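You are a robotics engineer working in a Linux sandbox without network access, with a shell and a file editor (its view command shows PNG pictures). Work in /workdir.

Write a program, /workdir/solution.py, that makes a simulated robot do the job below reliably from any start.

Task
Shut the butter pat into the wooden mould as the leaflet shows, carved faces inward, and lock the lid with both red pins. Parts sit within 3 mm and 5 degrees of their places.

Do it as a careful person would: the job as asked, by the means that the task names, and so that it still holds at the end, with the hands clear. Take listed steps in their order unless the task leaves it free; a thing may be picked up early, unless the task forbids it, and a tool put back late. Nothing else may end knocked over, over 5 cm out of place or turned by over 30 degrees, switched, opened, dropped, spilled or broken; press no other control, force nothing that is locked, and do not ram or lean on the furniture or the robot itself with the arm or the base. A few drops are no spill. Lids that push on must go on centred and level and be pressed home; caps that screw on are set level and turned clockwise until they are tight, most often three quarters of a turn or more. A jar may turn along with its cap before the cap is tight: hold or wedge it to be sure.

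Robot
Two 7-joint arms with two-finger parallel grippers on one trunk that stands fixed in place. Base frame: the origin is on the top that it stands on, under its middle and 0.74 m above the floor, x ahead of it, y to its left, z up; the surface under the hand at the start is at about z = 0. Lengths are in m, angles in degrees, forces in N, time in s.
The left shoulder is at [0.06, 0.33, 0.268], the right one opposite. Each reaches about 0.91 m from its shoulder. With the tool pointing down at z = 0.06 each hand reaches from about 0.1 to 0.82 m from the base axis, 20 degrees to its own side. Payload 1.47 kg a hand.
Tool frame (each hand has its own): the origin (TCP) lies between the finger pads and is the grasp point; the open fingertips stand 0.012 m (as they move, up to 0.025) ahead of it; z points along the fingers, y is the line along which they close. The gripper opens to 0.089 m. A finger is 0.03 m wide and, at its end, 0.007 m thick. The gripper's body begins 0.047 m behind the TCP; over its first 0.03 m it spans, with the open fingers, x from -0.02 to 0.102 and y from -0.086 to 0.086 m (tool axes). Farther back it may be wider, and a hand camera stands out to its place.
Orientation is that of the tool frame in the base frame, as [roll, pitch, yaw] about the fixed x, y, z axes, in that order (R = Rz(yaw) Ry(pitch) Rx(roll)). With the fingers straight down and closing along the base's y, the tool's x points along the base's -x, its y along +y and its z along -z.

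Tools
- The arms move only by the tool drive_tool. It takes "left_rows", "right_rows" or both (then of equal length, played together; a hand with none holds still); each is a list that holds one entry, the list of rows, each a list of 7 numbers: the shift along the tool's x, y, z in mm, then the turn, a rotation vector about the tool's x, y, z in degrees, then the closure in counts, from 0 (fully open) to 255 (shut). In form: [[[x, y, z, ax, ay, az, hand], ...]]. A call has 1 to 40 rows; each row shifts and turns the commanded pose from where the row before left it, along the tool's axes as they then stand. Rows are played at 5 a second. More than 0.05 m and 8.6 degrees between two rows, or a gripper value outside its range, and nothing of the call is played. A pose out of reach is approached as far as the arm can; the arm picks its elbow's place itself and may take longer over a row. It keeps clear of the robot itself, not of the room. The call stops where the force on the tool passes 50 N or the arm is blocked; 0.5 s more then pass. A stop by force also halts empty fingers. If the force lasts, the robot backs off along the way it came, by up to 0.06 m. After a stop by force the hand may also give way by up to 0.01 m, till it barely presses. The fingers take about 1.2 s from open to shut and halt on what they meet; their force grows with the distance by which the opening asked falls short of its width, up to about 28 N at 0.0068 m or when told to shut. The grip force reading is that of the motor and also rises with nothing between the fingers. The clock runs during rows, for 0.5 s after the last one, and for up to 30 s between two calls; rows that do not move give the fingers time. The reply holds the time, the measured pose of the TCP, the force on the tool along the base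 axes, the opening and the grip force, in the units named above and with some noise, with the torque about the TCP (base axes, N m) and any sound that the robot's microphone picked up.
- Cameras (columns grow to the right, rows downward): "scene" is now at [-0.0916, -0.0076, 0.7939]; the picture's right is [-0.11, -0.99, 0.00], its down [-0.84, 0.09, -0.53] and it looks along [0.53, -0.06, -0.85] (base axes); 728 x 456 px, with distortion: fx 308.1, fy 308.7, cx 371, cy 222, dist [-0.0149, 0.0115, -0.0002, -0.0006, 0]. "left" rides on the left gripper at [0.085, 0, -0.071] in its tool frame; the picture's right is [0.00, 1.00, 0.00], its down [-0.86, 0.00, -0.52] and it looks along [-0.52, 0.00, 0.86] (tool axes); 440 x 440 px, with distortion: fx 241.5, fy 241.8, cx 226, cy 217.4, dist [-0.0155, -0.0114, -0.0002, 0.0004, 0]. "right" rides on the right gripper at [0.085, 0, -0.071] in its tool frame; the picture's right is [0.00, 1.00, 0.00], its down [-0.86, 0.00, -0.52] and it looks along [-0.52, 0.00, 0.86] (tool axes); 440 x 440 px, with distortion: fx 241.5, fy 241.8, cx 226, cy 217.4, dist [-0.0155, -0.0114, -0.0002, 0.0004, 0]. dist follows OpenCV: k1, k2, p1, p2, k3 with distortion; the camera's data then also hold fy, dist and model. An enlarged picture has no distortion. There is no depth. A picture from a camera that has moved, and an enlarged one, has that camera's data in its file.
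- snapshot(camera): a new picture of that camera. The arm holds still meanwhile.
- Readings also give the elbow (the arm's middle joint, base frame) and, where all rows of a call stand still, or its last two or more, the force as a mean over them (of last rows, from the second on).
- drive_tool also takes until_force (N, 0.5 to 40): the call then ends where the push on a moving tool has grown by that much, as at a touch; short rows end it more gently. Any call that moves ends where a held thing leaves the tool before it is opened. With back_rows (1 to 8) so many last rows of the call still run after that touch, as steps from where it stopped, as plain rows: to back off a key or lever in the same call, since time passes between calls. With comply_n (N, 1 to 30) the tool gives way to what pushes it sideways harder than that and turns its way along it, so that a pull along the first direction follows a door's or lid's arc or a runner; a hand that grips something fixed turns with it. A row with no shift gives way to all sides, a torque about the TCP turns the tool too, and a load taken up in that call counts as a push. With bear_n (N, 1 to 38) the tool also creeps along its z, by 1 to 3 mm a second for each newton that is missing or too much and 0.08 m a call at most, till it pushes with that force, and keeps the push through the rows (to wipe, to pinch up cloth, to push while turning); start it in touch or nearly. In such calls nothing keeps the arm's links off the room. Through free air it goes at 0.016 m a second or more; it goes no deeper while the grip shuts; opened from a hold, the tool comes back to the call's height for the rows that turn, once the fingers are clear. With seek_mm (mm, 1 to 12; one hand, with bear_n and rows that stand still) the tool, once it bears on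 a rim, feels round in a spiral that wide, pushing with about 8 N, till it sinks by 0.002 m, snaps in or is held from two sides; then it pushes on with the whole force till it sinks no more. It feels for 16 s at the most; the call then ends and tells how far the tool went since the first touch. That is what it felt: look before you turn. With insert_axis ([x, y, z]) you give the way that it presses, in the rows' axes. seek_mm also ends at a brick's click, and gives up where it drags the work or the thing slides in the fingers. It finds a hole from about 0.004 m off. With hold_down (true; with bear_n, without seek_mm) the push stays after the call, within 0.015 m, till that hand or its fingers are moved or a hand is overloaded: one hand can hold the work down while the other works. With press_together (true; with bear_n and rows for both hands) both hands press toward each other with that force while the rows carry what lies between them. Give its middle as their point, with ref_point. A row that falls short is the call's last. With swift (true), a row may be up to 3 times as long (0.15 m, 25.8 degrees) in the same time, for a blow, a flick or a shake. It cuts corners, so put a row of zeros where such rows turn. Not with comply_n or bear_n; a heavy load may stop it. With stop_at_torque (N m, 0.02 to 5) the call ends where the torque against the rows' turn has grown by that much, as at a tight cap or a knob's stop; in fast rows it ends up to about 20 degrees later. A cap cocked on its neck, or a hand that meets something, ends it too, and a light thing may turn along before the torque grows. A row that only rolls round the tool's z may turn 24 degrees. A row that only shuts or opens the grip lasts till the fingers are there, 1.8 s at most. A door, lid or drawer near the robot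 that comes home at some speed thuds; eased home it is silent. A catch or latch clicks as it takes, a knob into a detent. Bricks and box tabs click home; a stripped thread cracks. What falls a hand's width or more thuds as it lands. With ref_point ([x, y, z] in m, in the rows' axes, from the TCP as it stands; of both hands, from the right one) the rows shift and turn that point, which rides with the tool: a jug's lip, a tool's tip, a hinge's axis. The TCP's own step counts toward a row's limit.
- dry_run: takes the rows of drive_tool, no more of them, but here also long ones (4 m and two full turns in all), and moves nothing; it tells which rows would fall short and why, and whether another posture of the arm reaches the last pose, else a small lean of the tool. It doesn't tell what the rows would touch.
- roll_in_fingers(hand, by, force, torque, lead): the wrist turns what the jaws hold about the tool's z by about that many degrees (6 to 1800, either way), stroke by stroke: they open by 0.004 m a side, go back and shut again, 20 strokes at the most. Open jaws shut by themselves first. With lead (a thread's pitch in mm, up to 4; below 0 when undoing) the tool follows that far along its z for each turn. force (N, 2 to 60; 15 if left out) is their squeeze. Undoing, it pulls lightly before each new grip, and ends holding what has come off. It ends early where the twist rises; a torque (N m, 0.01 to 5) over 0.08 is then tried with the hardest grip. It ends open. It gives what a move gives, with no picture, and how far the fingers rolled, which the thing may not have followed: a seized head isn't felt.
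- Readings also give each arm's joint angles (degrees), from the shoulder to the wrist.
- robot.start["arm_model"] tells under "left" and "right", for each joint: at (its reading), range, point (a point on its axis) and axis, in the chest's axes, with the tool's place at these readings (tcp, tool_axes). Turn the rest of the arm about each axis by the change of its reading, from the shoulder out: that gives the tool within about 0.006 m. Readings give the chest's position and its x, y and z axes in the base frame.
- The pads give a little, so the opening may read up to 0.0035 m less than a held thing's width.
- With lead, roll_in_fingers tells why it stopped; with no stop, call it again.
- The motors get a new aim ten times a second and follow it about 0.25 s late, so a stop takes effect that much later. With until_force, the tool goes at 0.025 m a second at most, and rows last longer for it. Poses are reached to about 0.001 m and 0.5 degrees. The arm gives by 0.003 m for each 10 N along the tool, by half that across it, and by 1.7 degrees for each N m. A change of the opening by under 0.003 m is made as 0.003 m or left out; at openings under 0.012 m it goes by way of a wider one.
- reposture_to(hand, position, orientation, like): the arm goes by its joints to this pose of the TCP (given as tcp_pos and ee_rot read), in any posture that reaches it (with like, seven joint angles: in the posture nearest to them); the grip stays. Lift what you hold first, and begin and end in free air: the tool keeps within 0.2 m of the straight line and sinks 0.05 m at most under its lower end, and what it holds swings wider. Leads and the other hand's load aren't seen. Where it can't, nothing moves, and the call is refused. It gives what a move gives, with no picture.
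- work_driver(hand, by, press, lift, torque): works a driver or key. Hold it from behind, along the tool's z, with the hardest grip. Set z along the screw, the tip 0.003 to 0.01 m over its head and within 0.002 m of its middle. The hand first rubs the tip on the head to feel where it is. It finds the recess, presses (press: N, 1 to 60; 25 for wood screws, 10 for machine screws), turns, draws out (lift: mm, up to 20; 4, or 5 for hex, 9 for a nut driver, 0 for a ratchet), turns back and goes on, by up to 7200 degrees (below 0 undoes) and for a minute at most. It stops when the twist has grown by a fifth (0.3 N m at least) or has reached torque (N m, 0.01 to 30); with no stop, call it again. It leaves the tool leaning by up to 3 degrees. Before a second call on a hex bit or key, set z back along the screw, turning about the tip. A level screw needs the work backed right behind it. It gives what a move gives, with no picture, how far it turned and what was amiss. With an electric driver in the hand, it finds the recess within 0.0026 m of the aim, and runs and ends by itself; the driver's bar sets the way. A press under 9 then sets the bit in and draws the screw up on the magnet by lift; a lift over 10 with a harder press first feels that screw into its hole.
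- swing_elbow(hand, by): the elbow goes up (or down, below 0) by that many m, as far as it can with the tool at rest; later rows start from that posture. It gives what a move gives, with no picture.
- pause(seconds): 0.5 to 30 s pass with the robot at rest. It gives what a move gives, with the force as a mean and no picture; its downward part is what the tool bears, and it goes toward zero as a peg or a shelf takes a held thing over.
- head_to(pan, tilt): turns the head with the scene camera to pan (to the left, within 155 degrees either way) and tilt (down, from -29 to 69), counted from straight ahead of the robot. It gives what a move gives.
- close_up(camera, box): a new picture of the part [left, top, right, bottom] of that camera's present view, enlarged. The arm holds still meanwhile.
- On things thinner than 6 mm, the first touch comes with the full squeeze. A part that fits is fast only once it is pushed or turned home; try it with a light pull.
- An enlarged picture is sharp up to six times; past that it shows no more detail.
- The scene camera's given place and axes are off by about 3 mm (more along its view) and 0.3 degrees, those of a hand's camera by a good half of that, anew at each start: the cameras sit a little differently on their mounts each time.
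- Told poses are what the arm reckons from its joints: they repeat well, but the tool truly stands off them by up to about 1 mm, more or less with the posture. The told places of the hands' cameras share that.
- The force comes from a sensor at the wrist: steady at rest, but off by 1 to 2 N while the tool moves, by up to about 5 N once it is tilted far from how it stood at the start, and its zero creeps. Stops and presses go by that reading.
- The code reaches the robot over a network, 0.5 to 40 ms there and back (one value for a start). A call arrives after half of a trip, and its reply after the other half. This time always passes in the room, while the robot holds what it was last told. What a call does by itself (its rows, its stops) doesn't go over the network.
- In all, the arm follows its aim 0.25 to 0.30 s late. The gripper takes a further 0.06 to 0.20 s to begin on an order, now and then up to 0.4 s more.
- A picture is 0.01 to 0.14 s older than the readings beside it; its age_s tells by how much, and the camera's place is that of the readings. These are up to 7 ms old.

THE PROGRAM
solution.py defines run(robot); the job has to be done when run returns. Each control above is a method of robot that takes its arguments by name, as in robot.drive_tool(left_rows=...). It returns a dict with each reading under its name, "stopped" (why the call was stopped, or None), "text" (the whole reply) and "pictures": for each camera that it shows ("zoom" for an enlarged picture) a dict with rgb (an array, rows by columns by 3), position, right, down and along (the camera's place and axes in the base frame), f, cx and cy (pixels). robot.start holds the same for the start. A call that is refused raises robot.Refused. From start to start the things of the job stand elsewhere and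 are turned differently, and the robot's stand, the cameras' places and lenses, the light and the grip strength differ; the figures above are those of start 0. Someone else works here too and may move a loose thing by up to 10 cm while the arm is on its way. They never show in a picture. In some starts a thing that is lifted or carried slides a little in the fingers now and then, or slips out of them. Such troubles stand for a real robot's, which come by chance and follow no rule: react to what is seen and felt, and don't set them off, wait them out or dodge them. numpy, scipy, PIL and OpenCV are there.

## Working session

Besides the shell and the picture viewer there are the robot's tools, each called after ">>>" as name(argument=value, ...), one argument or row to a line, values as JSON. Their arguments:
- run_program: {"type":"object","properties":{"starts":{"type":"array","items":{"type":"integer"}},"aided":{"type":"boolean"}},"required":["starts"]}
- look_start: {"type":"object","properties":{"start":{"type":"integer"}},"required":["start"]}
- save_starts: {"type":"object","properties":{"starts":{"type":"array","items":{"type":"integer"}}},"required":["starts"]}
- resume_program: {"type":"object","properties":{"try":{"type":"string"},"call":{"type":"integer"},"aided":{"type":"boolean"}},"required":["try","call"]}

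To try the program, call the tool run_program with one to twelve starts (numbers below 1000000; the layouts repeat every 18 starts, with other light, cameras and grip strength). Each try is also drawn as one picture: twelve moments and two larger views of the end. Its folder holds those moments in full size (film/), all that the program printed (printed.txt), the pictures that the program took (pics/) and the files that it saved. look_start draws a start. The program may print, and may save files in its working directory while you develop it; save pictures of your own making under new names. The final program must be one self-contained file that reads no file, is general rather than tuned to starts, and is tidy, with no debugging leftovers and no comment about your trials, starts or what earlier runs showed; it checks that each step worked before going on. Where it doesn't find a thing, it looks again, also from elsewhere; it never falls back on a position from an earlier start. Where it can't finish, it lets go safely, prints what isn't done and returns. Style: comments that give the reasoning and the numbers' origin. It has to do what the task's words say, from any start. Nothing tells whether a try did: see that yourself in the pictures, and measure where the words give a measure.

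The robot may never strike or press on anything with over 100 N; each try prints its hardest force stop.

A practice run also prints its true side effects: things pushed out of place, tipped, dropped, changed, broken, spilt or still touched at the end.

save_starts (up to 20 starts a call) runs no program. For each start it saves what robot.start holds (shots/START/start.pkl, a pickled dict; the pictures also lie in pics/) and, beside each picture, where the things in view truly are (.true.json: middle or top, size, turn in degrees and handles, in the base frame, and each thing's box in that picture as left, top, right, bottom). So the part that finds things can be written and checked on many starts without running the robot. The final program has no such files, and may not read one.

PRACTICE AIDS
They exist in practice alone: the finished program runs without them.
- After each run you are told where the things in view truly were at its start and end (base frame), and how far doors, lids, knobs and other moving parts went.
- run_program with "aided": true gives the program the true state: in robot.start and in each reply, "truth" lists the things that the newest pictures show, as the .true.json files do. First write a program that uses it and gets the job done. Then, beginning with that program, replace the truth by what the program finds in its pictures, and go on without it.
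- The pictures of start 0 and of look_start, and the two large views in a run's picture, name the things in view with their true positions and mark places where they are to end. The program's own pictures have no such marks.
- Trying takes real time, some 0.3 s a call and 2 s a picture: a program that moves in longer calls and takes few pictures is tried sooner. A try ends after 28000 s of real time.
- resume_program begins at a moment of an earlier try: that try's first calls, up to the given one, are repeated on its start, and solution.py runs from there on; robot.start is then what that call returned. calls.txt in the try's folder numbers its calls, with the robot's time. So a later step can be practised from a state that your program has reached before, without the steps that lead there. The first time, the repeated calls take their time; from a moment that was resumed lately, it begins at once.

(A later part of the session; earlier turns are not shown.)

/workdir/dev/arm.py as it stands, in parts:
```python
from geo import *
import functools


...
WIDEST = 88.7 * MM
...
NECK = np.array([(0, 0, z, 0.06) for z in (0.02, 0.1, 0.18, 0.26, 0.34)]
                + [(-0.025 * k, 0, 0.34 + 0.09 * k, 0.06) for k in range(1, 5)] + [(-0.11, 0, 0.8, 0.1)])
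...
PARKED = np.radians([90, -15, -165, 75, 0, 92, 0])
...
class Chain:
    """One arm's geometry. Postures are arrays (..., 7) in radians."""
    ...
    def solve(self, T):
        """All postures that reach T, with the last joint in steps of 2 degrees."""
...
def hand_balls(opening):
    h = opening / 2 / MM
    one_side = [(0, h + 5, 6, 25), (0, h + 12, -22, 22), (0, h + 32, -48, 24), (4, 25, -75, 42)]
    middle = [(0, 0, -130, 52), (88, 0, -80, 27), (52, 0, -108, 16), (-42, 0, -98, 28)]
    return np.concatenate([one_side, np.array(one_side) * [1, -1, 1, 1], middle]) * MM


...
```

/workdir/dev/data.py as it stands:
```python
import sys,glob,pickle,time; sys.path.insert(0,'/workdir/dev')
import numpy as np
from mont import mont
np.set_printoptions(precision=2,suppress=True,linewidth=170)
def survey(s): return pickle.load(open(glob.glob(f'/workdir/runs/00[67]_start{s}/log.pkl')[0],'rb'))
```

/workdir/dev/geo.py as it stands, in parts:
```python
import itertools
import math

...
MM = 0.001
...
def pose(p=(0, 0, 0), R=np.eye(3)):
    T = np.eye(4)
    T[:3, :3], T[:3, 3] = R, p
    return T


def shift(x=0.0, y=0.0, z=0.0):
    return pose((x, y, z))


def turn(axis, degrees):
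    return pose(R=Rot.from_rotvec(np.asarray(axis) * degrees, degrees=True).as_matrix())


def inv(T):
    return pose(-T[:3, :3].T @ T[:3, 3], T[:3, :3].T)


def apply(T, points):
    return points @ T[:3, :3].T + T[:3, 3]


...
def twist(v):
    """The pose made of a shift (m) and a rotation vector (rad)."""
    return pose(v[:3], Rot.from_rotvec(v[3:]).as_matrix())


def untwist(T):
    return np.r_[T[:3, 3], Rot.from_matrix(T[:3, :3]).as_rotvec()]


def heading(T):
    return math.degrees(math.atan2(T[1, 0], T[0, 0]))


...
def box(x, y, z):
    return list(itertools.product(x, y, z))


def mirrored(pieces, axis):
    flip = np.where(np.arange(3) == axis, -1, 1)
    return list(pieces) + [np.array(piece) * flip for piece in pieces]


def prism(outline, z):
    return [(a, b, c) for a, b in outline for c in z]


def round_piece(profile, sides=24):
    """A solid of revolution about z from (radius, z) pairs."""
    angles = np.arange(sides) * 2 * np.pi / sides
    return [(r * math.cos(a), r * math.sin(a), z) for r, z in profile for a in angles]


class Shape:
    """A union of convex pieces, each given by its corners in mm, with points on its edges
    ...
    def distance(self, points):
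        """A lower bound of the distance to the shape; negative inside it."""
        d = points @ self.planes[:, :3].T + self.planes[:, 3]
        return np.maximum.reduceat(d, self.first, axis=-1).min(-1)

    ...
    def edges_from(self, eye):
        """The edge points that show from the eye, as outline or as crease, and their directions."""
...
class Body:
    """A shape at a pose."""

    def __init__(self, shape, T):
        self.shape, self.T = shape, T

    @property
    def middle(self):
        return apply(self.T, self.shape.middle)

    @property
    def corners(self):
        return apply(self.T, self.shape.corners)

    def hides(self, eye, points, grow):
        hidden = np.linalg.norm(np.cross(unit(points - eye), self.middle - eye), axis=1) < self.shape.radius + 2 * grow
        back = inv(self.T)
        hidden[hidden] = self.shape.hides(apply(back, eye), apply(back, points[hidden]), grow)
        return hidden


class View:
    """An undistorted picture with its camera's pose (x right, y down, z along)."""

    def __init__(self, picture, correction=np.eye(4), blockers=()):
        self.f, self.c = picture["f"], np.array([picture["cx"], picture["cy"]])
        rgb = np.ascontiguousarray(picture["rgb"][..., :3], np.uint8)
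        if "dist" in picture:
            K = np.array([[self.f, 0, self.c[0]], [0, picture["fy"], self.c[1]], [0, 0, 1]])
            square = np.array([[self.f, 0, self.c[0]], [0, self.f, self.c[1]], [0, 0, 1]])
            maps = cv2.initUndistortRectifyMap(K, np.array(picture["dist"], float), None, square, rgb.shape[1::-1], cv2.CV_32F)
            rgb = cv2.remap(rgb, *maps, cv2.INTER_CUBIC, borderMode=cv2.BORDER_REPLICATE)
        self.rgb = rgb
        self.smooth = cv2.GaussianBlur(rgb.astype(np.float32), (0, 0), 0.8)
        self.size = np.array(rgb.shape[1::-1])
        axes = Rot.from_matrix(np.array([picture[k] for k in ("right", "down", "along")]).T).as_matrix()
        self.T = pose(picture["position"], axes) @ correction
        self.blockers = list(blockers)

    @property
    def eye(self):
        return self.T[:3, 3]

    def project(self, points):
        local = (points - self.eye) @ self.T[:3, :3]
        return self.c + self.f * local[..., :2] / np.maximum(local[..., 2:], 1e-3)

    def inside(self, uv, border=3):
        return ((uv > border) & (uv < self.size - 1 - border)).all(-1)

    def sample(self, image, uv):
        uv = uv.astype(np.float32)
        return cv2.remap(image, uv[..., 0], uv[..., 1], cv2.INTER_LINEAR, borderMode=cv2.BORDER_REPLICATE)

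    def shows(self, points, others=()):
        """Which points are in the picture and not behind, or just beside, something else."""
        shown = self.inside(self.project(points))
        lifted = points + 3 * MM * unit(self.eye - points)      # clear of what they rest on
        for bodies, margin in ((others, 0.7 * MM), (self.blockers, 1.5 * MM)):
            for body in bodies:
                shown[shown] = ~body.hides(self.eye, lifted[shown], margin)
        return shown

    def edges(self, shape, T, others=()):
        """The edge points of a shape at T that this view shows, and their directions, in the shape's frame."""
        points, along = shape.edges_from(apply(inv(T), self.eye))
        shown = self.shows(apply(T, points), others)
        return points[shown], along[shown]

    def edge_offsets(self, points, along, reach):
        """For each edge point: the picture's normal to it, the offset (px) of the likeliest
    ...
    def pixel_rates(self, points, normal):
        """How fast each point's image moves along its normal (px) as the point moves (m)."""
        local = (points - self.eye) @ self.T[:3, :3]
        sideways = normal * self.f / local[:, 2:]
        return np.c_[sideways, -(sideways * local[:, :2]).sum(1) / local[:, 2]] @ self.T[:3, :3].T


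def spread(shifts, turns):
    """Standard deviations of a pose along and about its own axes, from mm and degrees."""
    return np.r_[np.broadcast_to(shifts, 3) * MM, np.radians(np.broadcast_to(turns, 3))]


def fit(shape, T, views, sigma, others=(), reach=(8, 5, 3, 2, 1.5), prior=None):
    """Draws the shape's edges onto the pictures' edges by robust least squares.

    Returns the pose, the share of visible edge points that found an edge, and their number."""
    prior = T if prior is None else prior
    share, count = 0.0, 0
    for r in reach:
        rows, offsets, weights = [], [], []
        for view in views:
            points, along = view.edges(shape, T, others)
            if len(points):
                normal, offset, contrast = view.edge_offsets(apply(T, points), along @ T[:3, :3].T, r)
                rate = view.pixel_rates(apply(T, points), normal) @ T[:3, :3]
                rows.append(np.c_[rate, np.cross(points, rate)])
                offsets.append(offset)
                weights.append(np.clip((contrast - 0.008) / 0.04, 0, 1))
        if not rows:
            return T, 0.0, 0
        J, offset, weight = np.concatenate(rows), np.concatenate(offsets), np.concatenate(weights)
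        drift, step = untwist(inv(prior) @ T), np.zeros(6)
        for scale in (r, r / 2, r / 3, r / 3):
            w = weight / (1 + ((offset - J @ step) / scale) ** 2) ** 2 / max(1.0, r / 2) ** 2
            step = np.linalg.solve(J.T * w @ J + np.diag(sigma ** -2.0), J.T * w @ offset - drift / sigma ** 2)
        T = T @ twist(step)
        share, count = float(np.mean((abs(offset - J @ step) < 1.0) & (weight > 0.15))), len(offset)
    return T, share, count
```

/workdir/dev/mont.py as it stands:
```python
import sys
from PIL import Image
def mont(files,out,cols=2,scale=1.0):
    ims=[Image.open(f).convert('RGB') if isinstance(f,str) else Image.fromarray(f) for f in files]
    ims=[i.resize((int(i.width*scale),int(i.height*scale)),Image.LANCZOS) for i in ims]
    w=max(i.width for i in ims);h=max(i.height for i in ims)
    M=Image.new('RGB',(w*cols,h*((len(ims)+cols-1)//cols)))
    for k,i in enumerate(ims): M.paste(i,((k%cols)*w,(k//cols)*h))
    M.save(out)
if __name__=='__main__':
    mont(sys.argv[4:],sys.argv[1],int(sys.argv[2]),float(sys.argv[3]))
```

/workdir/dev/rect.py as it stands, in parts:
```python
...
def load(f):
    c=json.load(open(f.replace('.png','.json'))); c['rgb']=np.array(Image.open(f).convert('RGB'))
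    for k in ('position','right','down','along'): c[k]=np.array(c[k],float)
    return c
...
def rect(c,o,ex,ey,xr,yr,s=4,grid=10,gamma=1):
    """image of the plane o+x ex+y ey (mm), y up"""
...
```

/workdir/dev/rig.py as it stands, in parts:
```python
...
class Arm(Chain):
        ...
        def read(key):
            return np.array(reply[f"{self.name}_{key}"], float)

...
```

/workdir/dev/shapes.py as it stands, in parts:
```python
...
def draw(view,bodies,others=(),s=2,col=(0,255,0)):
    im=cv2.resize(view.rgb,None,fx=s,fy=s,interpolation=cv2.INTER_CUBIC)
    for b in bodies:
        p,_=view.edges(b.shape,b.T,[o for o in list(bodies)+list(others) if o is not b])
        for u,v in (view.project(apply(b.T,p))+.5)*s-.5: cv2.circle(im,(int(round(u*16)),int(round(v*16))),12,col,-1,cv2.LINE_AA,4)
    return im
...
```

View /workdir/pics/a.png

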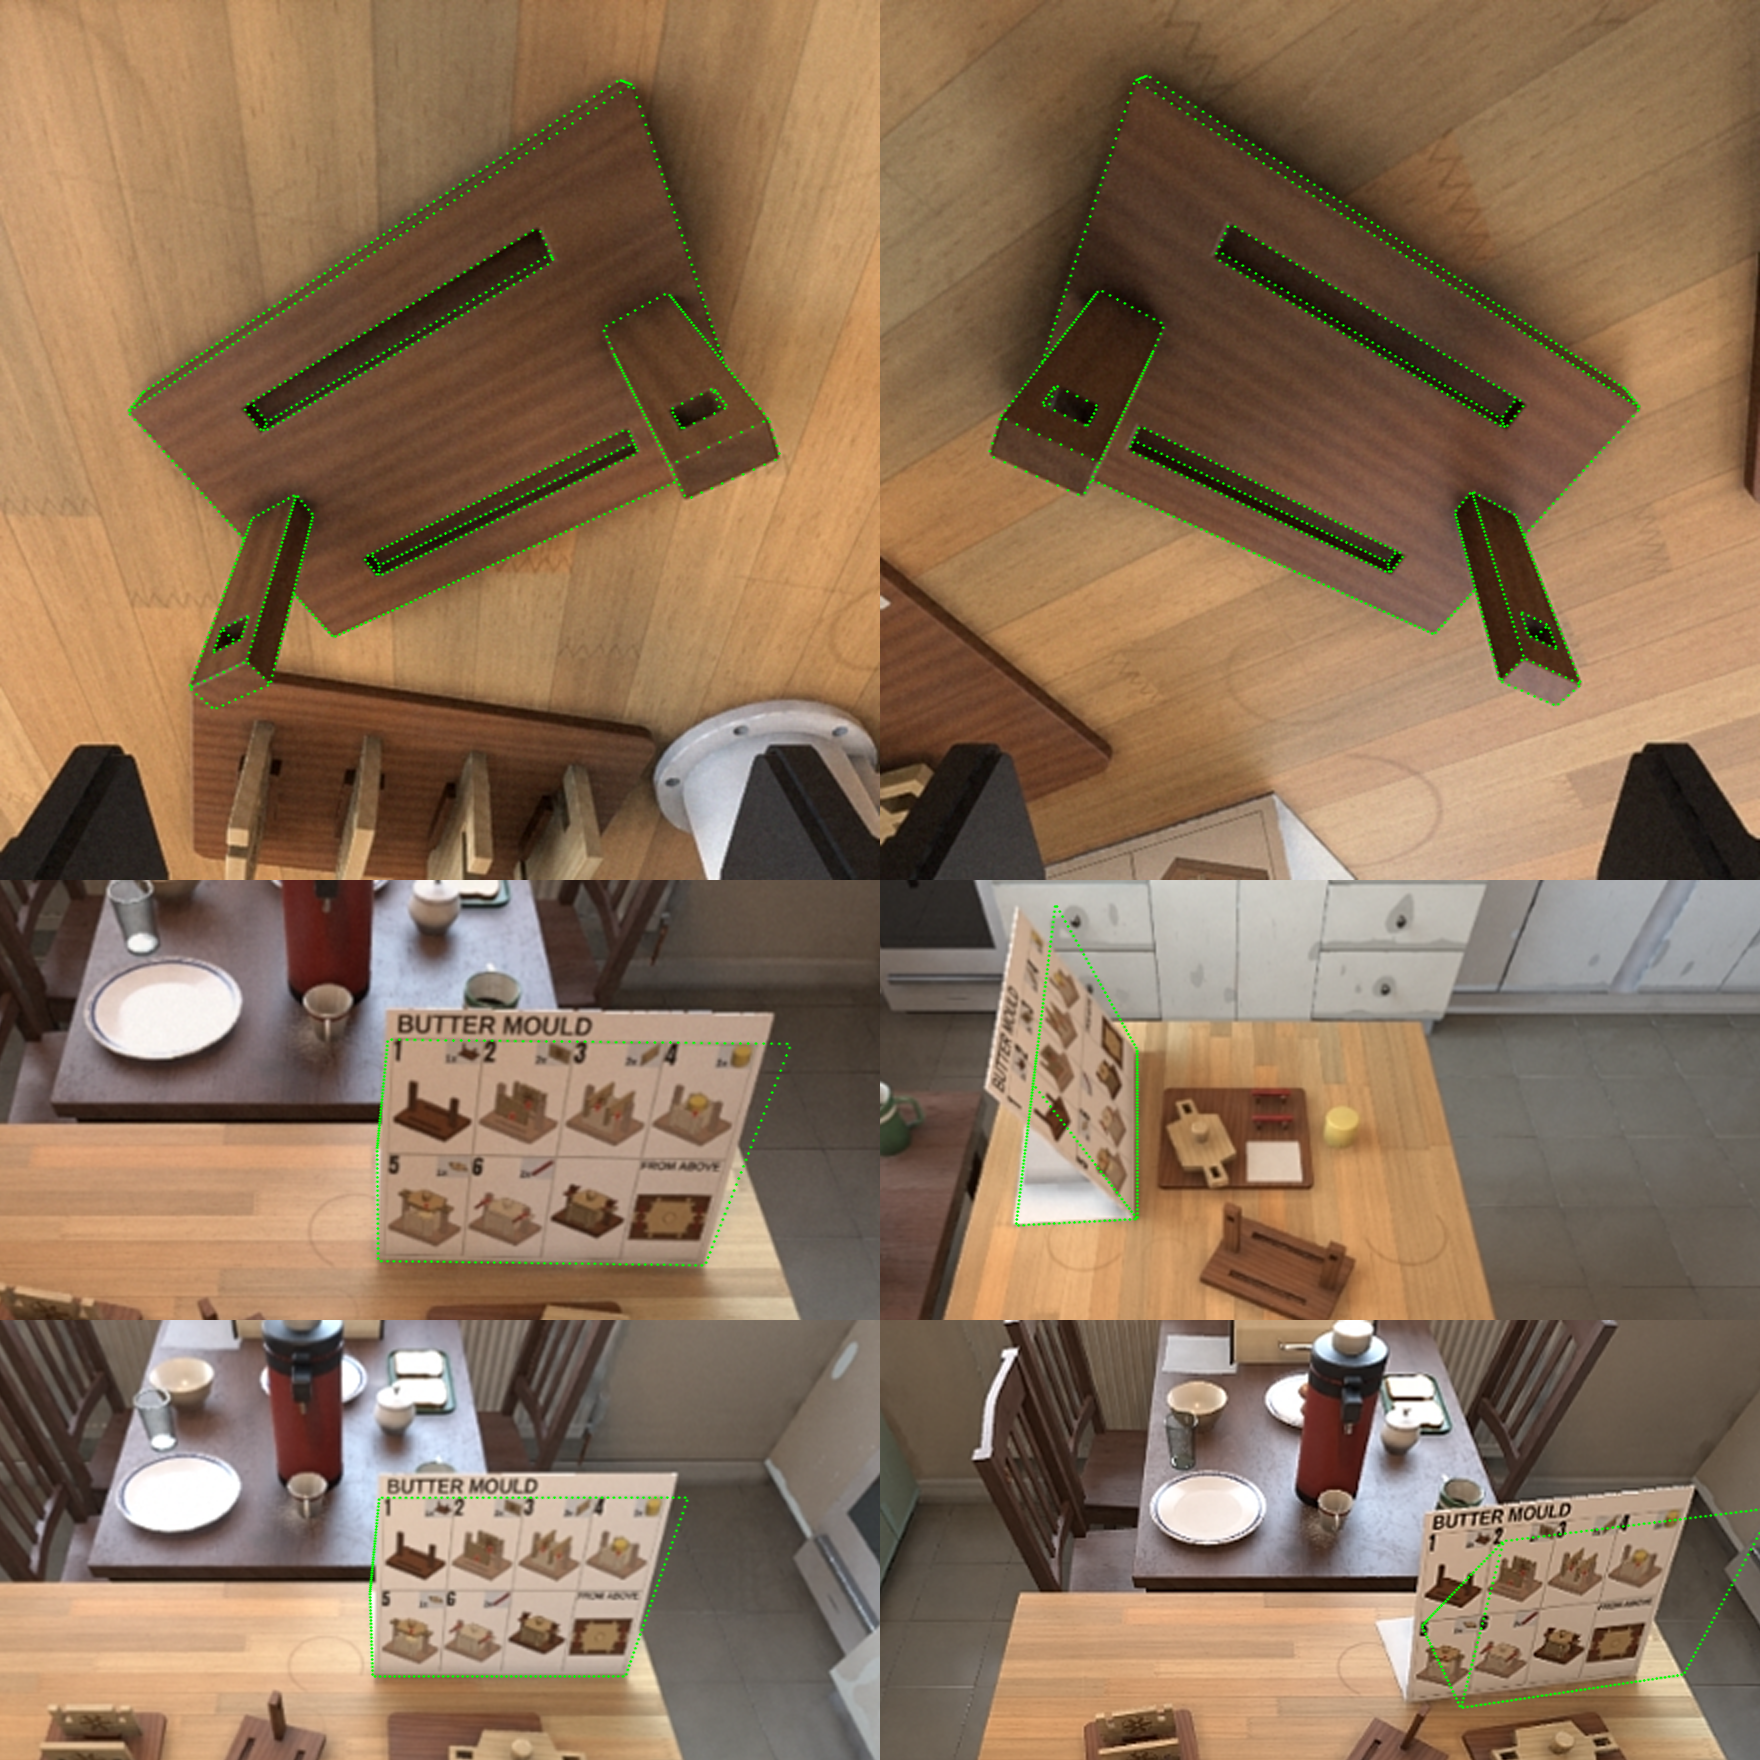

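```bash
cd /workdir && cat > dev/parts.py <<'EOF'
from geo import *


# ---------------------------------------------------------------------------------------------
# The things (mm; origin in the middle of the foot, the pin's in its middle). The sizes were
# measured by fitting these models to enlarged pictures from several sides.
# ---------------------------------------------------------------------------------------------

ROUNDING = 0.8      # of the wood's edges


def tray(x, y):
    """A 10 mm plate with rounded corners."""
    corner = ((x, y - 12), (x - 3.5, y - 3.5), (x - 12, y))
    return prism([(i * a, j * b) for a, b in corner for i in (1, -1) for j in (1, -1)], (0, 10))


def base_pieces():
    """An 18 mm plate with two grooves 8 mm deep, and two posts with a square hole each."""
    ends = [box((60.6, 100), (34.3, 45.7), (10, 18))]
    rim = [box((-100, 100), (45.7, 66), (10, 18))] + mirrored(ends, 0)
    post = [box(x, (-6, 6), z) for x, z in (((66, 90), (18, 90.2)), ((66, 72.3), (90.2, 101.6)),
                                            ((83.7, 90), (90.2, 101.6)), ((66, 90), (101.6, 115)))]
    return [box((-100, 100), (-66, 66), (0, 10)), box((-100, 100), (-34.3, 34.3), (10, 18))] + mirrored(rim, 1) + mirrored(post, 0)


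def side_pieces(whole, notched):
    """A board 120 by 10 mm with two notches, each 40 mm from its middle."""
    return [box((-60, 60), (-5, 5), whole), box((-34.4, 34.4), (-5, 5), notched)] + mirrored([box((45.6, 60), (-5, 5), notched)], 0)


def lid_pieces():
    """A plate with a plug under it, a knob on it and two ears with a slot for a post."""
    z = (10, 22)
    plate = prism([(i * x, j * y) for x, y in ((48, 46), (58, 15)) for i in (1, -1) for j in (1, -1)], z)
    ear = [box((58, 65.2), (-15, 15), z), box((90.8, 100), (-15, 15), z)] + mirrored([box((65.2, 90.8), (6.8, 15), z)], 1)
    knob = [round_piece([(10, 22), (10, 30)]), round_piece([(13, 30), (15, 33), (15, 47), (14, 49), (12, 50)])]
    return [plate, box((-33, 33), (-33, 33), (0, 10))] + knob + mirrored(ear, 0)


def board_pieces():
    """The board with two cradles for each pin."""
    cradle = (((-12, -5.6), 26), ((-5.6, 5.6), 22), ((5.6, 12), 26))
    return [tray(120, 130)] + [box((x + a, x + b), (y - 3, y + 3), (10, top))
                               for x in (20, 85) for y in (-88, -42) for (a, b), top in cradle]


SLOTS = (90, 30, -30, -90)      # along the rack's y
SHAPES = {
    "base": Shape(base_pieces(), rounding=ROUNDING),
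    "tall side": Shape(side_pieces((0, 37), (37, 68)), 2, ROUNDING),
    "low side": Shape(side_pieces((31.4, 60), (0, 31.4)), 2, ROUNDING),
    "butter": Shape([round_piece([(25.2, 0), (27.2, 0.8), (28, 2.8), (28, 43.2), (27.2, 45.2), (25.2, 46)], 48)]),
    "lid": Shape(lid_pieces(), rounding=ROUNDING),
    "pin": Shape([np.array(round_piece([(3.5, -35), (5, -32), (5, 32), (3.5, 35)]))[:, [2, 0, 1]]], 1),
    "rack": Shape([tray(90, 130)] + [box((-28, 28), (y + 6 * s, y + 12 * s), (10, 22)) for y in SLOTS for s in (1, -1)], 4, ROUNDING),
    "board": Shape(board_pieces(), 4, ROUNDING),
    "leaflet": Shape([box((-210, 210), (-96, 96), (0, 1)),
                      [(x, y, z) for x in (-210, 210) for y, z in ((-96.5, 0), (-95, 0), (56, 265), (57.5, 265))]], 8),
}
EOF
cat >> dev/data.py <<'EOF'
from parts import *
KIND={'butter mould base':'base','tall carved side':'tall side','low carved side':'low side','butter pat':'butter','mould lid':'lid','locking pin':'pin','slotted rack':'rack','butter board':'board','butter mould leaflet':'leaflet'}
import json
def truth(s):
    """[(kind,T)] of layout s%18, merged from all sources"""
    th=list(survey(36+s%18)[1])
    for c in ('scene','left','right'): th+=json.load(open(f'/workdir/shots/{s%18}/pics/000_{c}.true.json'))['things']
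    out=[]
    for t in th:
        k=KIND.get(t['name'])
        if not k: continue
        c=np.array(t['centre']);T=shift(*c)@turn(Z,t['yaw']+(90 if k=='pin' else 0))@shift(*-SHAPES[k].middle)
        if k=='leaflet': T[2,3]=0
        if not any(k==k2 and np.linalg.norm(T2[:3,3]-T[:3,3])<.02 for k2,T2 in out): out.append((k,T))
    if not any(k=='board' for k,_ in out):
        p=sorted([T for k,T in out if k=='pin'],key=lambda T:(inv(T@turn(Z,-90))[0,3]),reverse=True)[0]
        out.append(('board',p@turn(Z,-90)@shift(-.02,.065,-.027)))
    return out
EOF
cat > dev/c1.py <<'EOF'
from data import *; from shapes import draw
def table_colour(v):
    L=np.log(v.smooth[::4,::4].reshape(-1,3)+8);warm=L[(L[:,0]-L[:,2]>.35)&(L[:,0]-L[:,1]<.6)]
    return np.median(warm[warm[:,1]>np.median(warm[:,1])-.1],0)
def feat(L): return np.c_[L[:,1],L[:,0]-L[:,1],L[:,2]-L[:,1]]
rnd=np.random.default_rng(0);out={}
for s in range(36,54):
    log,_=survey(s);bs=[(k,Body(SHAPES[k],T)) for k,T in truth(s)];vs=[View(l[1]) for l in log if l[0]=='tile'];tc=[table_colour(v) for v in vs]
    out.setdefault('ref',[]).append(feat(np.array(tc)).mean(0).tolist()+feat(np.array(tc)).std(0).tolist())
    for k,b in bs:
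        v,c=max(zip(vs,tc),key=lambda a:(np.minimum(a[0].project(b.middle),a[0].size-a[0].project(b.middle))).min())
        if k in('butter','pin','base') and s in (49,53) and k!='base': continue
        T=b.T
        if k!='leaflet': T=fit(b.shape,b.T,[v],spread((5,5,.1),(.1,.1,1)),[o for _,o in bs if o is not b])[0]
        top={'base':(55,30,18),'tall side':(30,2,68),'low side':(55,2,60),'butter':(15,15,46),'lid':(45,40,22),'pin':(28,1,5),'rack':(85,125,10),'board':(110,120,10)}.get(k)
        if top: p=np.c_[rnd.uniform(-1,1,(300,2))*top[:2],np.full(300,top[2])]*MM
        else: z=rnd.uniform(10,255,300);p=np.c_[rnd.uniform(-200,200,300),-97+z*.575,z]*MM
        sets=[(k,p)]
        if 'side' in k: sets.append(('side face',np.c_[rnd.uniform(-30,30,300),np.full(300,5*np.sign(apply(inv(T),v.eye)[1])),rnd.uniform(45,58,300)]*MM))
        if k=='board': sets.append(('paper',np.c_[rnd.uniform(-90,-35,300),rnd.uniform(-90,-40,300),np.full(300,10)]*MM))
        if k=='base': a=rnd.uniform(0,6.3,300);sets.append(('table',np.c_[.15*np.cos(a),.12*np.sin(a),0*a]))
        for n,p in sets:
            P=apply(T,p);P=P[v.shows(P,[o for _,o in bs if o is not b])]
            if len(P)>20:
                F=feat(np.log(v.sample(v.smooth,v.project(P)[None])[0]+8)-c);m=np.median(F,0);out.setdefault(n,[]).append(np.r_[m,1.5*np.median(abs(F-m),0)])
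for k,a in out.items():
    a=np.array(a);print(f'{k:10}',len(a),'mean',a[:,:3].mean(0),'between',a[:,:3].std(0),'within',a[:,3:].mean(0),'min',a[:,:3].min(0),'max',a[:,:3].max(0))
EOF
python3 dev/c1.py
```

```text
ref        18 mean [ 5.03  0.26 -0.32] between [0.08 0.03 0.04] within [0.11 0.02 0.03] min [ 4.84  0.19 -0.42] max [ 5.15  0.33 -0.28]
base       18 mean [-0.5   0.13  0.06] between [0.05 0.04 0.05] within [0.06 0.01 0.02] min [-0.59  0.08 -0.02] max [-0.44  0.19  0.12]
table      18 mean [0.02 0.   0.  ] between [0.02 0.02 0.02] within [0.06 0.03 0.04] min [-0.04 -0.02 -0.03] max [0.06 0.05 0.04]
tall side  36 mean [ 0.06 -0.06  0.04] between [0.25 0.05 0.04] within [0.04 0.01 0.02] min [-1.42 -0.09 -0.11] max [0.18 0.21 0.09]
side face  72 mean [-0.46 -0.02 -0.01] between [0.22 0.05 0.08] within [0.08 0.01 0.02] min [-0.89 -0.15 -0.14] max [0.17 0.11 0.18]
low side   36 mean [-0.01 -0.04  0.06] between [0.35 0.07 0.03] within [0.05 0.01 0.02] min [-1.27 -0.09 -0.05] max [0.19 0.2  0.1 ]
butter     16 mean [ 0.24 -0.1  -0.15] between [0.04 0.02 0.02] within [0.01 0.01 0.02] min [ 0.15 -0.13 -0.2 ] max [ 0.28 -0.06 -0.12]
lid        18 mean [-0.07 -0.01 -0.01] between [0.07 0.03 0.04] within [0.09 0.02 0.03] min [-0.21 -0.06 -0.09] max [0.09 0.05 0.04]
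pin        32 mean [-0.8   0.51  0.2 ] between [0.16 0.16 0.11] within [0.08 0.05 0.04] min [-1.34  0.1  -0.06] max [-0.53  0.62  0.29]
leaflet    15 mean [ 0.11 -0.08  0.18] between [0.12 0.03 0.03] within [0.13 0.03 0.03] min [-0.07 -0.14  0.09] max [ 0.31 -0.04  0.21]
rack       18 mean [-0.67  0.12  0.05] between [0.08 0.03 0.02] within [0.23 0.03 0.04] min [-0.88  0.07  0.01] max [-0.58  0.17  0.1 ]
board      18 mean [-0.63  0.14  0.06] between [0.05 0.03 0.04] within [0.17 0.04 0.06] min [-0.73  0.11 -0.  ] max [-0.53  0.2   0.11]
paper      18 mean [ 0.27 -0.17  0.25] between [0.05 0.01 0.02] within [0.02 0.01 0.01] min [ 0.12 -0.19  0.21] max [ 0.34 -0.16  0.29]
```

```bash
cd /workdir && cat > dev/p1.py <<'EOF'
from data import *; import rect
ims=[]
for s in (43,44):
    log,_=survey(s);T=[T for k,T in truth(s) if k=='board'][0]
    vs=[(View(l[1]),l[1]) for l in log if l[0]=='tile'];v,p=max(vs,key=lambda a:(np.minimum(a[0].project(T[:3,3]),a[0].size-a[0].project(T[:3,3]))).min())
    T=fit(SHAPES['board'],T,[v],spread((5,5,.1),(.1,.1,1)))[0]
    ims.append(rect.rect(p,apply(T,np.array([0,0,.01])),T[:3,0],T[:3,1],(-130,130),(-140,20),s=3))
mont(ims,'pics/a.png',2)
EOF
python3 dev/p1.py
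```

```text
(no output)
```

View /workdir/pics/a.png

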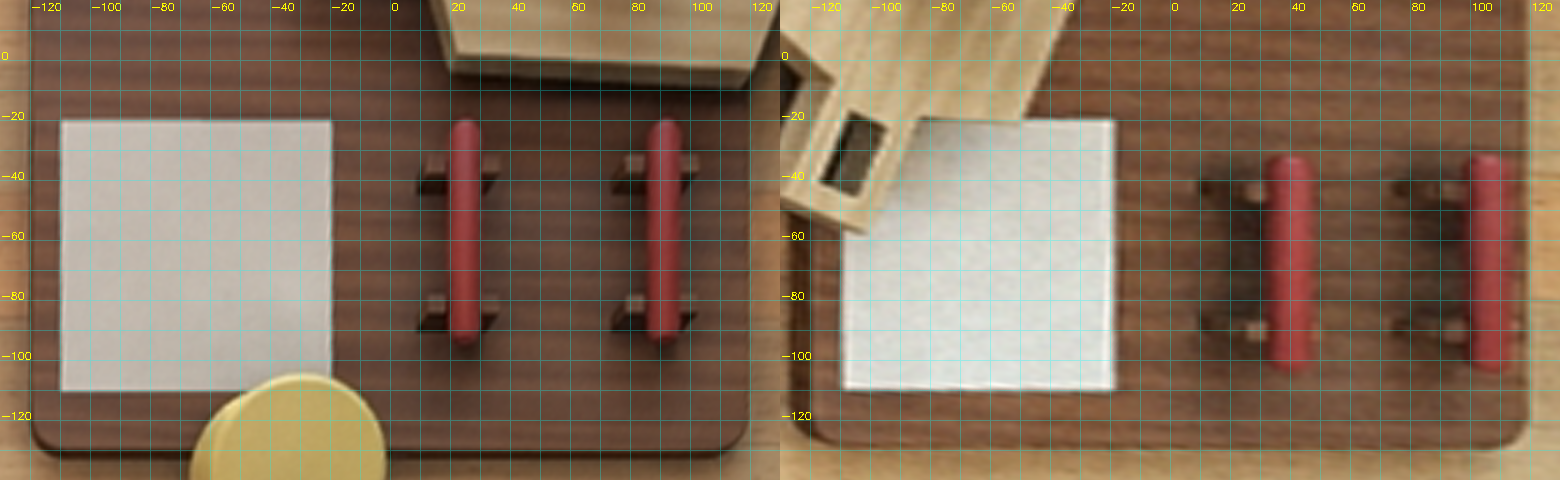

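```bash
cd /workdir && python3 - <<'EOF'
s=open('dev/geo.py').read()
a=s.index('class View:');b=s.index('    @property\n    def eye')
s=s[:a]+'''class View:
    """An undistorted picture with its camera's pose (x right, y down, z along)."""

    def __init__(self, picture, correction=np.eye(4), blockers=()):
        self.f, self.c = picture["f"], np.array([picture["cx"], picture["cy"]])
        rgb = np.ascontiguousarray(picture["rgb"][..., :3], np.uint8)
        if "dist" in picture:
            K = np.array([[self.f, 0, self.c[0]], [0, picture["fy"], self.c[1]], [0, 0, 1]])
            square = np.array([[self.f, 0, self.c[0]], [0, self.f, self.c[1]], [0, 0, 1]])
            maps = cv2.initUndistortRectifyMap(K, np.array(picture["dist"], float), None, square, rgb.shape[1::-1], cv2.CV_32F)
            rgb = cv2.remap(rgb, *maps, cv2.INTER_CUBIC, borderMode=cv2.BORDER_REPLICATE)
        self.rgb = rgb
        self.smooth = cv2.GaussianBlur(rgb.astype(np.float32), (0, 0), 0.8)
        self.clear = np.pad(np.ones(np.array(rgb.shape[:2]) - 8, np.uint8), 4)      # pixels that may be used
        axes = Rot.from_matrix(np.array([picture[k] for k in ("right", "down", "along")]).T).as_matrix()
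        self.T = pose(picture["position"], axes) @ correction
        self.blockers = list(blockers)

'''+s[b:]
a=s.index('    def inside(self');b=s.index('    def shows(')
s=s[:a]+'''    def scale(self, point):
        """Pixels for each metre at that point."""
        return self.f / max((point - self.eye) @ self.T[:3, 2], 0.02)

    def sample(self, image, uv):
        flat = uv.astype(np.float32).reshape(len(uv), -1, 2)
        values = cv2.remap(image, flat, None, cv2.INTER_LINEAR, borderMode=cv2.BORDER_REPLICATE)
        return values.reshape(uv.shape[:-1] + image.shape[2:])

    def cover(self, balls):
        """Leaves out the pixels behind the robot's links."""
        for ball in balls[(balls[:, :3] - self.eye) @ self.T[:3, 2] > balls[:, 3] + 0.02]:
            across = np.linalg.svd((ball[:3] - self.eye)[None])[2][1:]
            rim = ball[:3] + ball[3] * np.array(round_piece([(1.08, 0)], 12))[:, :2] @ across
            cv2.fillConvexPoly(self.clear, self.project(rim).clip(-9999, 9999).astype(np.int32), 0)
        return self

'''+s[b:]
s=s.replace("        shown = self.inside(self.project(points))\n","        if len(points) == 0:\n            return np.zeros(0, bool)\n        shown = self.sample(self.clear, self.project(points)) > 0\n")
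a=s.index('def fit(')
s=s[:a]+'''Fit = collections.namedtuple("Fit", "T match seen")


def fit(shape, T, views, sigma, others=(), reach=4 * MM, prior=None):
    """Draws the shape's edges onto the pictures' edges by robust least squares, seeking them
    within `reach` at first and ever closer. `sigma` ties the pose to the prior.

    Gives the pose, how well the edge points in view match (0 to 1), and what share is in view."""
    prior = T if prior is None else prior
    scales = [view.scale(apply(T, shape.middle)) for view in views]
    # An edge matches within a pixel, or within the 0.35 mm by which a model may be off.
    tolerances = [max(1.0, 0.35 * MM * scale) for scale in scales]
    rounds = 2 + max(0, math.ceil(math.log(max(reach * s / (1.5 * t) for s, t in zip(scales, tolerances))) / math.log(1.7)))
    for k in range(rounds):
        rows = []
        for view, scale, tolerance in zip(views, scales, tolerances):
            points, along = view.edges(shape, T, others)
            if len(points):
                r = max(1.5 * tolerance, reach * scale / 1.7 ** k)
                normal, offset, contrast = view.edge_offsets(apply(T, points), along @ T[:3, :3].T, r)
                rate = view.pixel_rates(apply(T, points), normal) @ T[:3, :3]
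                rows.append(np.c_[np.c_[rate, np.cross(points, rate), offset, 0 * offset + r] / tolerance, contrast])
        if not rows:
            return Fit(T, 0.0, 0.0)
        table = np.concatenate(rows)
        J, offset, r, weight = table[:, :6], table[:, 6], table[:, 7], np.clip((table[:, 8] - 0.008) / 0.04, 0, 1)
        drift, step = untwist(inv(prior) @ T), np.zeros(6)
        for width in (r, r / 2, r / 3, r / 3):
            w = weight / (1 + ((offset - J @ step) / width) ** 2) ** 2 / np.maximum(1.0, r / 2) ** 2
            step = np.linalg.solve(J.T * w @ J + np.diag(sigma ** -2.0), J.T * w @ offset - drift / sigma ** 2)
        T = T @ twist(step)
    whole = sum(len(shape.edges_from(apply(inv(T), view.eye))[0]) for view in views)
    return Fit(T, float(np.mean((abs(offset - J @ step) < 1) * np.sqrt(weight))), min(1.0, len(offset) / whole))
'''
s=s.replace("import itertools\n","import collections\nimport functools\nimport itertools\n")
open('dev/geo.py','w').write(s)
s=open('dev/arm.py').read().replace("import functools\n","");open('dev/arm.py','w').write(s)
s=open('dev/parts.py').read()
s=s.replace('''    """The board with two cradles for each pin."""
    cradle = (((-12, -5.6), 26), ((-5.6, 5.6), 22), ((5.6, 12), 26))
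    return [tray(120, 130)] + [box((x + a, x + b), (y - 3, y + 3), (10, top))
                               for x in (20, 85) for y in (-88, -42) for (a, b), top in cradle]
''','''    """The board with its square of paper and two cradles for each pin."""
    cradle = (((-12, -5.6), 26), ((-5.6, 5.6), 22), ((5.6, 12), 26))
    cradles = [box((x + a, x + b), (y - 3, y + 3), (10, top)) for x in (20, 85) for y in (-88, -42) for (a, b), top in cradle]
    return [tray(120, 130), box((-110, -20), (-110, -20), (10, 10.5))] + cradles
''')
open('dev/parts.py','w').write(s)
EOF
cat > dev/see.py <<'EOF'
from parts import *


# ---------------------------------------------------------------------------------------------
# Finding things in pictures
# ---------------------------------------------------------------------------------------------

# Colours are taken against the table's own, which takes out exposure and colour cast: mean and
# spread of log green, log red/green and log blue/green, sampled from the things' tops.
DARK = (-0.6, 0.13, 0.05), (0.25, 0.07, 0.09)
PALE = (0.0, -0.04, 0.02), (0.25, 0.06, 0.08)
COLOURS = {"base": DARK, "rack": DARK, "board": DARK, "tall side": PALE, "low side": PALE, "lid": PALE,
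           "butter": ((0.22, -0.10, -0.15), (0.2, 0.05, 0.06)), "pin": ((-0.8, 0.55, 0.22), (0.4, 0.15, 0.15)),
           "leaflet": ((0.1, -0.08, 0.18), (0.3, 0.06, 0.07))}


def mosaic(wide, tiles):
    """One sharp view from a wide one and enlarged parts of it, each of which has its own exposure."""
    zoom = max(tile.f for tile in tiles) / wide.f
    size = tuple(int(n * zoom) for n in wide.rgb.shape[1::-1])

    def spread_out(view, image):
        k = wide.f * zoom / view.f
        return cv2.warpAffine(image, np.c_[k * np.eye(2), wide.c * zoom - k * view.c], size, flags=cv2.INTER_CUBIC)

    rough = spread_out(wide, wide.rgb).astype(np.float32)
    total, weights = 1e-3 * rough, np.full(rough.shape[:2], 1e-3, np.float32)
    for tile in tiles:
        weight = spread_out(tile, cv2.distanceTransform(tile.clear, cv2.DIST_C, 3)).clip(0, 20)
        sharp = spread_out(tile, tile.rgb).astype(np.float32)
        gain = np.median((rough[weight > 1][::7] + 1) / (sharp[weight > 1][::7] + 1), 0)
        total += weight[..., None] * sharp * gain
        weights += weight
    right, down, along = wide.T[:3, :3].T
    return View(dict(rgb=(total / weights[..., None]).clip(0, 255), f=wide.f * zoom, cx=wide.c[0] * zoom, cy=wide.c[1] * zoom,
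                     position=wide.eye, right=right, down=down, along=along))


class Search:
    """Slides and turns a shape's outline over the part of a view that shows a rectangle of the
    table. Level edges keep their shape when the view is laid onto the plane that they lie in."""

    def __init__(self, view, low, high, cell, margin):
        self.view, self.cell = view, cell
        self.low, self.count = np.array(low), (np.subtract(high, low) / cell).astype(int) + 1
        self.pad = int(margin / cell) + 2
        self.centre = np.r_[np.add(low, high) / 2, 0]
        blur = max(0.4 * cell / 2 * view.scale(self.centre), 0.8)
        self.tones = np.log(cv2.GaussianBlur(view.rgb.astype(np.float32), (0, 0), blur) + 8)
        self.planes, self.tints = {}, {}

    def pixels(self, z, split):
        x, y = (low + (np.arange((n + 2 * self.pad) * split) / split - self.pad) * self.cell for low, n in zip(self.low, self.count))
        return self.view.project(np.stack(np.broadcast_arrays(x[:, None], y, z), -1).astype(np.float32))

    def edge_maps(self, level):
        """For each of 8 directions, how strongly an edge runs that way through each cell of a plane."""
        if level not in self.planes:
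            uv = self.pixels(level * 0.01, 2)
            flat = self.view.sample(self.tones, uv)
            gx, gy = cv2.Sobel(flat, -1, 0, 1) / 4, cv2.Sobel(flat, -1, 1, 0) / 4
            xx, xy, yy = (np.einsum("ijk,ijk->ij", a, b) for a, b in ((gx, gx), (gx, gy), (gy, gy)))
            across = [np.sqrt(np.maximum(xx * s * s - 2 * xy * s * c + yy * c * c, 0))
                      for s, c in ((math.sin(k * math.pi / 8), math.cos(k * math.pi / 8)) for k in range(8))]
            pure = [cv2.dilate(np.maximum(across[k] - 1.5 * across[k - 4], 0), np.ones((3, 3)))[::2, ::2] for k in range(8)]
            maps = np.array([p / (p + 0.15) for p in pure], np.float32)
            # Clutter has edges every way; what is out of sight counts as a weak edge.
            self.planes[level] = np.where(self.view.sample(self.view.clear, uv[::2, ::2]) > 0, maps - 0.5 * maps.mean(0), np.float32(0.2))
        return self.planes[level]

    @functools.cached_property
    def table_tone(self):
        tones = self.view.sample(self.tones, self.pixels(0, 1)[self.pad:-self.pad, self.pad:-self.pad]).reshape(-1, 3)
        warm = tones[(tones[:, 0] - tones[:, 2] > 0.35) & (tones[:, 0] - tones[:, 1] < 0.6)]
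        return np.median(warm[warm[:, 1] > np.median(warm[:, 1]) - 0.1], 0) if len(warm) else tones.mean(0)

    def tint_map(self, level, colour):
        if (level, colour) not in self.tints:
            uv = self.pixels(level * 0.01, 1)
            red, green, blue = np.moveaxis(self.view.sample(self.tones, uv) - self.table_tone, -1, 0)
            misfit = sum(((value - mean) / sigma) ** 2 for value, mean, sigma in zip((green, red - green, blue - green), *colour))
            self.tints[level, colour] = np.where(self.view.sample(self.view.clear, uv) > 0, np.exp(-misfit / 4), 0.3).astype(np.float32)
        return self.tints[level, colour]

    def mean(self, points, maps):
        """For every cell, the mean of what the points meet when the shape's origin is there."""
        levels = np.round(points[:, 2] / 0.01).astype(int)
        ray = self.centre + points - self.view.eye
        cells = np.round((points + ray * ((levels * 0.01 - points[:, 2]) / ray[:, 2])[:, None])[:, :2] / self.cell).astype(int)
        total = np.zeros(self.count, np.float32)
        for k, (i, j) in enumerate(cells.clip(-self.pad, self.pad) + self.pad):
            total += maps(k, levels[k])[i:i + self.count[0], j:j + self.count[1]]
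        return total / max(len(points), 1)

    def best(self, shape, rest, yaws, colour=None, count=4):
        """The likeliest poses, with scores, of the shape at `rest` turned by any of the yaws."""
        best, turned = np.full(self.count, -1, np.float32), np.zeros(self.count)
        top = top_points(shape, rest)
        for yaw in yaws:
            T = turn(Z, yaw) @ rest
            points, along = shape.edges_from(apply(inv(T), self.view.eye - self.centre))
            points, along = apply(T, points), along @ T[:3, :3].T
            level = np.flatnonzero(abs(along[:, 2]) < 0.3)
            level = level[np.linspace(0, len(level) - 1, min(len(level), 120)).astype(int)]
            ways = np.round(np.arctan2(along[level, 1], along[level, 0]) * 8 / np.pi).astype(int) % 8
            score = self.mean(points[level], lambda k, z: self.edge_maps(z)[ways[k]])
            if colour is not None:
                score *= 0.3 + self.mean(apply(turn(Z, yaw), top), lambda k, z: self.tint_map(z, colour))
            turned[score > best] = yaw
            best = np.maximum(best, score)
        peaks = np.argwhere(best == cv2.dilate(best, np.ones((5, 5))))
        peaks = peaks[np.argsort(-best[tuple(peaks.T)])[:count]]
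        return [(float(best[i, j]), shift(*(self.low + self.cell * np.array([i, j]))) @ turn(Z, turned[i, j]) @ rest) for i, j in peaks]


def top_points(shape, rest):
    """About 30 points well inside the faces that look upward when the shape is at `rest`."""
    corners = apply(rest, shape.corners)
    low, high = corners.min(0), corners.max(0)
    spots = low[:2] + (high - low)[:2] * (0.15 + 0.7 * np.random.default_rng(0).random((40, 2)))
    columns = np.concatenate(np.broadcast_arrays(spots[:, None, :1], spots[:, None, 1:], np.arange(high[2], low[2], -MM)[:, None]), -1)
    inside = shape.distance(apply(inv(rest), columns)) < 0.5 * MM
    return columns[np.arange(len(spots)), inside.argmax(1)][inside.any(1)]
EOF
cat > dev/f1.py <<'EOF'
from data import *; from see import *; from arm import *; from shapes import draw
start=pickle.load(open('shots/1/start.pkl','rb'));chains=[Chain(n,start) for n in('left','right')]
balls=np.concatenate([c.balls(PARKED,hand_balls(WIDEST)) for c in chains]+[NECK[:5]])
PER={'base':180,'rack':180,'board':360,'tall side':180,'low side':180,'lid':180,'butter':1,'pin':180,'leaflet':360}
REST={'base':0,'rack':0,'board':0,'tall side':.01,'low side':.01,'lid':.01,'butter':.005,'pin':.027,'leaflet':0}
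def scene(s):
    log,_=survey(s);return mosaic(View(log[6][1]),[View(l[1]) for l in log if l[0]=='tile']).cover(balls)
if __name__=='__main__':
  for s in map(int,sys.argv[1:]):
    t0=time.time();v=scene(s);t1=time.time();S=Search(v,(.03,-.72),(.95,.6),.004,.24);tr=truth(s);line=''
    for k in PER:
        sh=SHAPES[k];step=min(10,math.degrees(.005/np.linalg.norm(sh.high[:2])))
        if k=='leaflet':step=2.5
        c=S.best(sh,shift(z=REST[k]),np.arange(0,PER[k],step),COLOURS[k],5);line+=f'\n  {k:9}'
        for sc,T in c:
            f=fit(sh,T,[v],spread((5,5,.1),(.1,.1,3)),reach=.005)
            ok=any(k2==k and np.linalg.norm((T2-f.T)[:2,3])<.012 and (PER[k]==1 or abs((heading(T2)-heading(f.T)+PER[k]/2)%PER[k]-PER[k]/2)<4) for k2,T2 in tr)
            line+=f" {'*' if ok else ' '}{sc:.2f}/{f.match:.2f}"
    print(s,round(t1-t0,1),round(time.time()-t1,1),line)
EOF
python3 dev/f1.py 36 37 42 49
```

```text
36 0.8 9.6 
  base      *0.66/0.93  0.28/0.34  0.28/0.37  0.27/0.31  0.26/0.23
  rack       0.32/0.31 *0.32/0.66  0.32/0.41  0.27/0.28  0.27/0.28
  board     *0.39/0.84  0.28/0.50  0.27/0.49  0.27/0.44  0.26/0.27
  tall side  0.52/0.55  0.50/0.61 *0.49/0.84 *0.46/0.74  0.45/0.44
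  low side  *0.62/0.87  0.58/0.33  0.56/0.28  0.55/0.28  0.53/0.31
  lid       *0.70/0.78  0.26/0.14  0.25/0.20  0.25/0.28  0.24/0.29
  butter    *0.45/0.74  0.19/0.75  0.19/0.58  0.17/0.48  0.17/0.26
  pin        0.57/0.73  0.55/0.68  0.26/0.65  0.26/0.67  0.26/0.91
  leaflet   *0.46/0.76  0.37/0.31  0.35/0.32  0.33/0.31  0.33/0.35
37 0.9 9.4 
  base      *0.61/0.77  0.32/0.20  0.32/0.21  0.32/0.24  0.32/0.22
  rack       0.30/0.35  0.30/0.31  0.29/0.27  0.28/0.22 *0.27/0.34
  board     *0.43/0.70  0.28/0.27  0.27/0.30  0.26/0.34  0.25/0.22
  tall side *0.58/0.83  0.53/0.55  0.53/0.58 *0.53/0.76  0.52/0.47
  low side  *0.68/0.85 *0.64/0.75 *0.63/0.51  0.60/0.50  0.53/0.54
  lid       *0.67/0.86  0.28/0.26  0.27/0.23  0.26/0.27  0.25/0.15
  butter    *0.67/0.87  0.40/0.51  0.19/0.70  0.17/0.78  0.17/0.47
  pin       *0.70/0.73 *0.69/0.69  0.27/0.41  0.25/0.67  0.25/0.48
  leaflet    0.59/0.49 *0.56/0.51  0.55/0.42  0.53/0.36  0.52/0.50
42 0.7 8.1 
  base      *0.58/0.89  0.39/0.51  0.27/0.40  0.25/0.37  0.25/0.41
  rack       0.30/0.47 *0.30/0.74  0.28/0.38  0.27/0.32  0.27/0.29
  board     *0.38/0.82  0.27/0.43  0.25/0.35  0.25/0.55  0.24/0.36
  tall side  0.56/0.64  0.52/0.65 *0.51/0.87 *0.49/0.87  0.46/0.53
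  low side  *0.68/0.91  0.61/0.63  0.52/0.65  0.52/0.36  0.51/0.69
  lid       *0.50/0.97  0.26/0.38  0.25/0.26  0.23/0.19  0.23/0.44
  butter    *0.54/0.60  0.19/0.88  0.18/0.45  0.17/0.49  0.17/0.37
  pin        0.52/0.61 *0.51/0.93  0.29/0.94  0.28/0.91  0.28/0.95
  leaflet   *0.55/0.78  0.39/0.42  0.39/0.35  0.38/0.36  0.38/0.39
49 0.7 7.4 
  base      *0.58/0.97  0.35/0.28  0.28/0.35  0.28/0.32  0.27/0.32
  rack      *0.31/0.82  0.29/0.40  0.28/0.35  0.27/0.44  0.27/0.35
  board      0.24/0.37 *0.23/0.90  0.23/0.26  0.21/0.34  0.21/0.25
  tall side *0.67/0.93 *0.59/0.89  0.51/0.46  0.51/0.54  0.50/0.44
  low side  *0.72/0.82 *0.71/0.88  0.53/0.67  0.51/0.74  0.48/0.59
  lid       *0.64/0.92  0.27/0.34  0.26/0.47  0.26/0.32  0.25/0.46
  butter     0.17/0.44  0.17/0.00  0.17/0.57  0.16/0.26  0.16/0.36
  pin       *0.58/0.89  0.31/0.53  0.29/0.82  0.25/0.67  0.25/0.46
  leaflet    0.59/0.65  0.56/0.48  0.50/0.41  0.49/0.45  0.47/0.46
```

```bash
cd /workdir && python3 - <<'EOF'
s=open('dev/see.py').read()
s=s.replace("(0.15 + 0.7 * np.random.default_rng(0).random((40, 2)))","(0.04 + 0.92 * np.random.default_rng(0).random((80, 2)))").replace('"""About 30 points well inside the faces that look upward','"""Points on the faces that look upward')
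open('dev/see.py','w').write(s)
EOF
cat > dev/f2.py <<'EOF'
from f1 import *
ims=[]
for s in (36,37,49,43):
    v=scene(s);S=Search(v,(.03,-.72),(.95,.6),.004,.24);tr=truth(s);B=[]
    for k in ('leaflet','pin'):
        sh=SHAPES[k];c=S.best(sh,shift(z=REST[k]),np.arange(0,PER[k],2.5 if k=='leaflet' else 8),COLOURS[k],2)
        for sc,T in c:
            f=fit(sh,T,[v],spread((5,5,.1),(.1,.1,3)),reach=.005);print(s,k,round(sc,2),round(f.match,2),f.T[:3,3]*1000,round(heading(f.T)),[(T[:2,3]*1000,round(heading(T))) for k2,T in tr if k2==k]);B.append(Body(sh,f.T))
    ims.append(draw(v,[B[0]]+B[2:],s=1)[50:650,600:1500])
mont(ims,'pics/a.png',2)
EOF
python3 dev/f2.py
```

```text
36 leaflet 0.48 0.76 [762.32 253.45  -0.01] 4 [(array([760.98, 249.25]), 4)]
36 leaflet 0.34 0.38 [731.54 250.74  -0.  ] 5 [(array([760.98, 249.25]), 4)]
36 pin 0.56 0.74 [824.74 -85.39  27.  ] 84 [(array([760., -90.]), 90), (array([825., -90.]), 90)]
36 pin 0.54 0.68 [756.97 -84.42  27.  ] 90 [(array([760., -90.]), 90), (array([825., -90.]), 90)]
37 leaflet 0.6 0.51 [ 544.04 -264.98   -0.  ] -91 [(array([ 552.25, -258.  ]), -91)]
37 leaflet 0.59 0.49 [ 544.37 -243.56   -0.  ] -91 [(array([ 552.25, -258.  ]), -91)]
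37 pin 0.69 0.73 [ 196.8  -313.11   27.  ] 2 [(array([ 197., -251.]), 2), (array([ 199., -316.]), 2)]
37 pin 0.67 0.69 [ 194.74 -248.48   27.  ] 1 [(array([ 197., -251.]), 2), (array([ 199., -316.]), 2)]
49 leaflet 0.57 0.65 [ 613.3  -518.64   -0.02] -81 []
49 leaflet 0.53 0.49 [ 609.4  -497.76    0.  ] -82 []
49 pin 0.51 0.91 [ 254.14 -567.85   27.  ] 10 [(array([ 253., -567.]), 10), (array([ 264., -631.]), 10)]
49 pin 0.27 0.82 [ 265.2 -629.1   27. ] 3 [(array([ 253., -567.]), 10), (array([ 264., -631.]), 10)]
43 leaflet 0.6 0.65 [ 626.11 -254.89   -0.01] -89 [(array([ 630.25, -260.  ]), -90)]
43 leaflet 0.52 0.41 [ 626.88 -313.34   -0.01] -90 [(array([ 630.25, -260.  ]), -90)]
43 pin 0.73 0.68 [ 257.61 -276.48   27.  ] 0 [(array([ 260., -210.]), 0), (array([ 260., -275.]), 0)]
43 pin 0.67 0.62 [ 257.68 -211.25   27.  ] 0 [(array([ 260., -210.]), 0), (array([ 260., -275.]), 0)]
```

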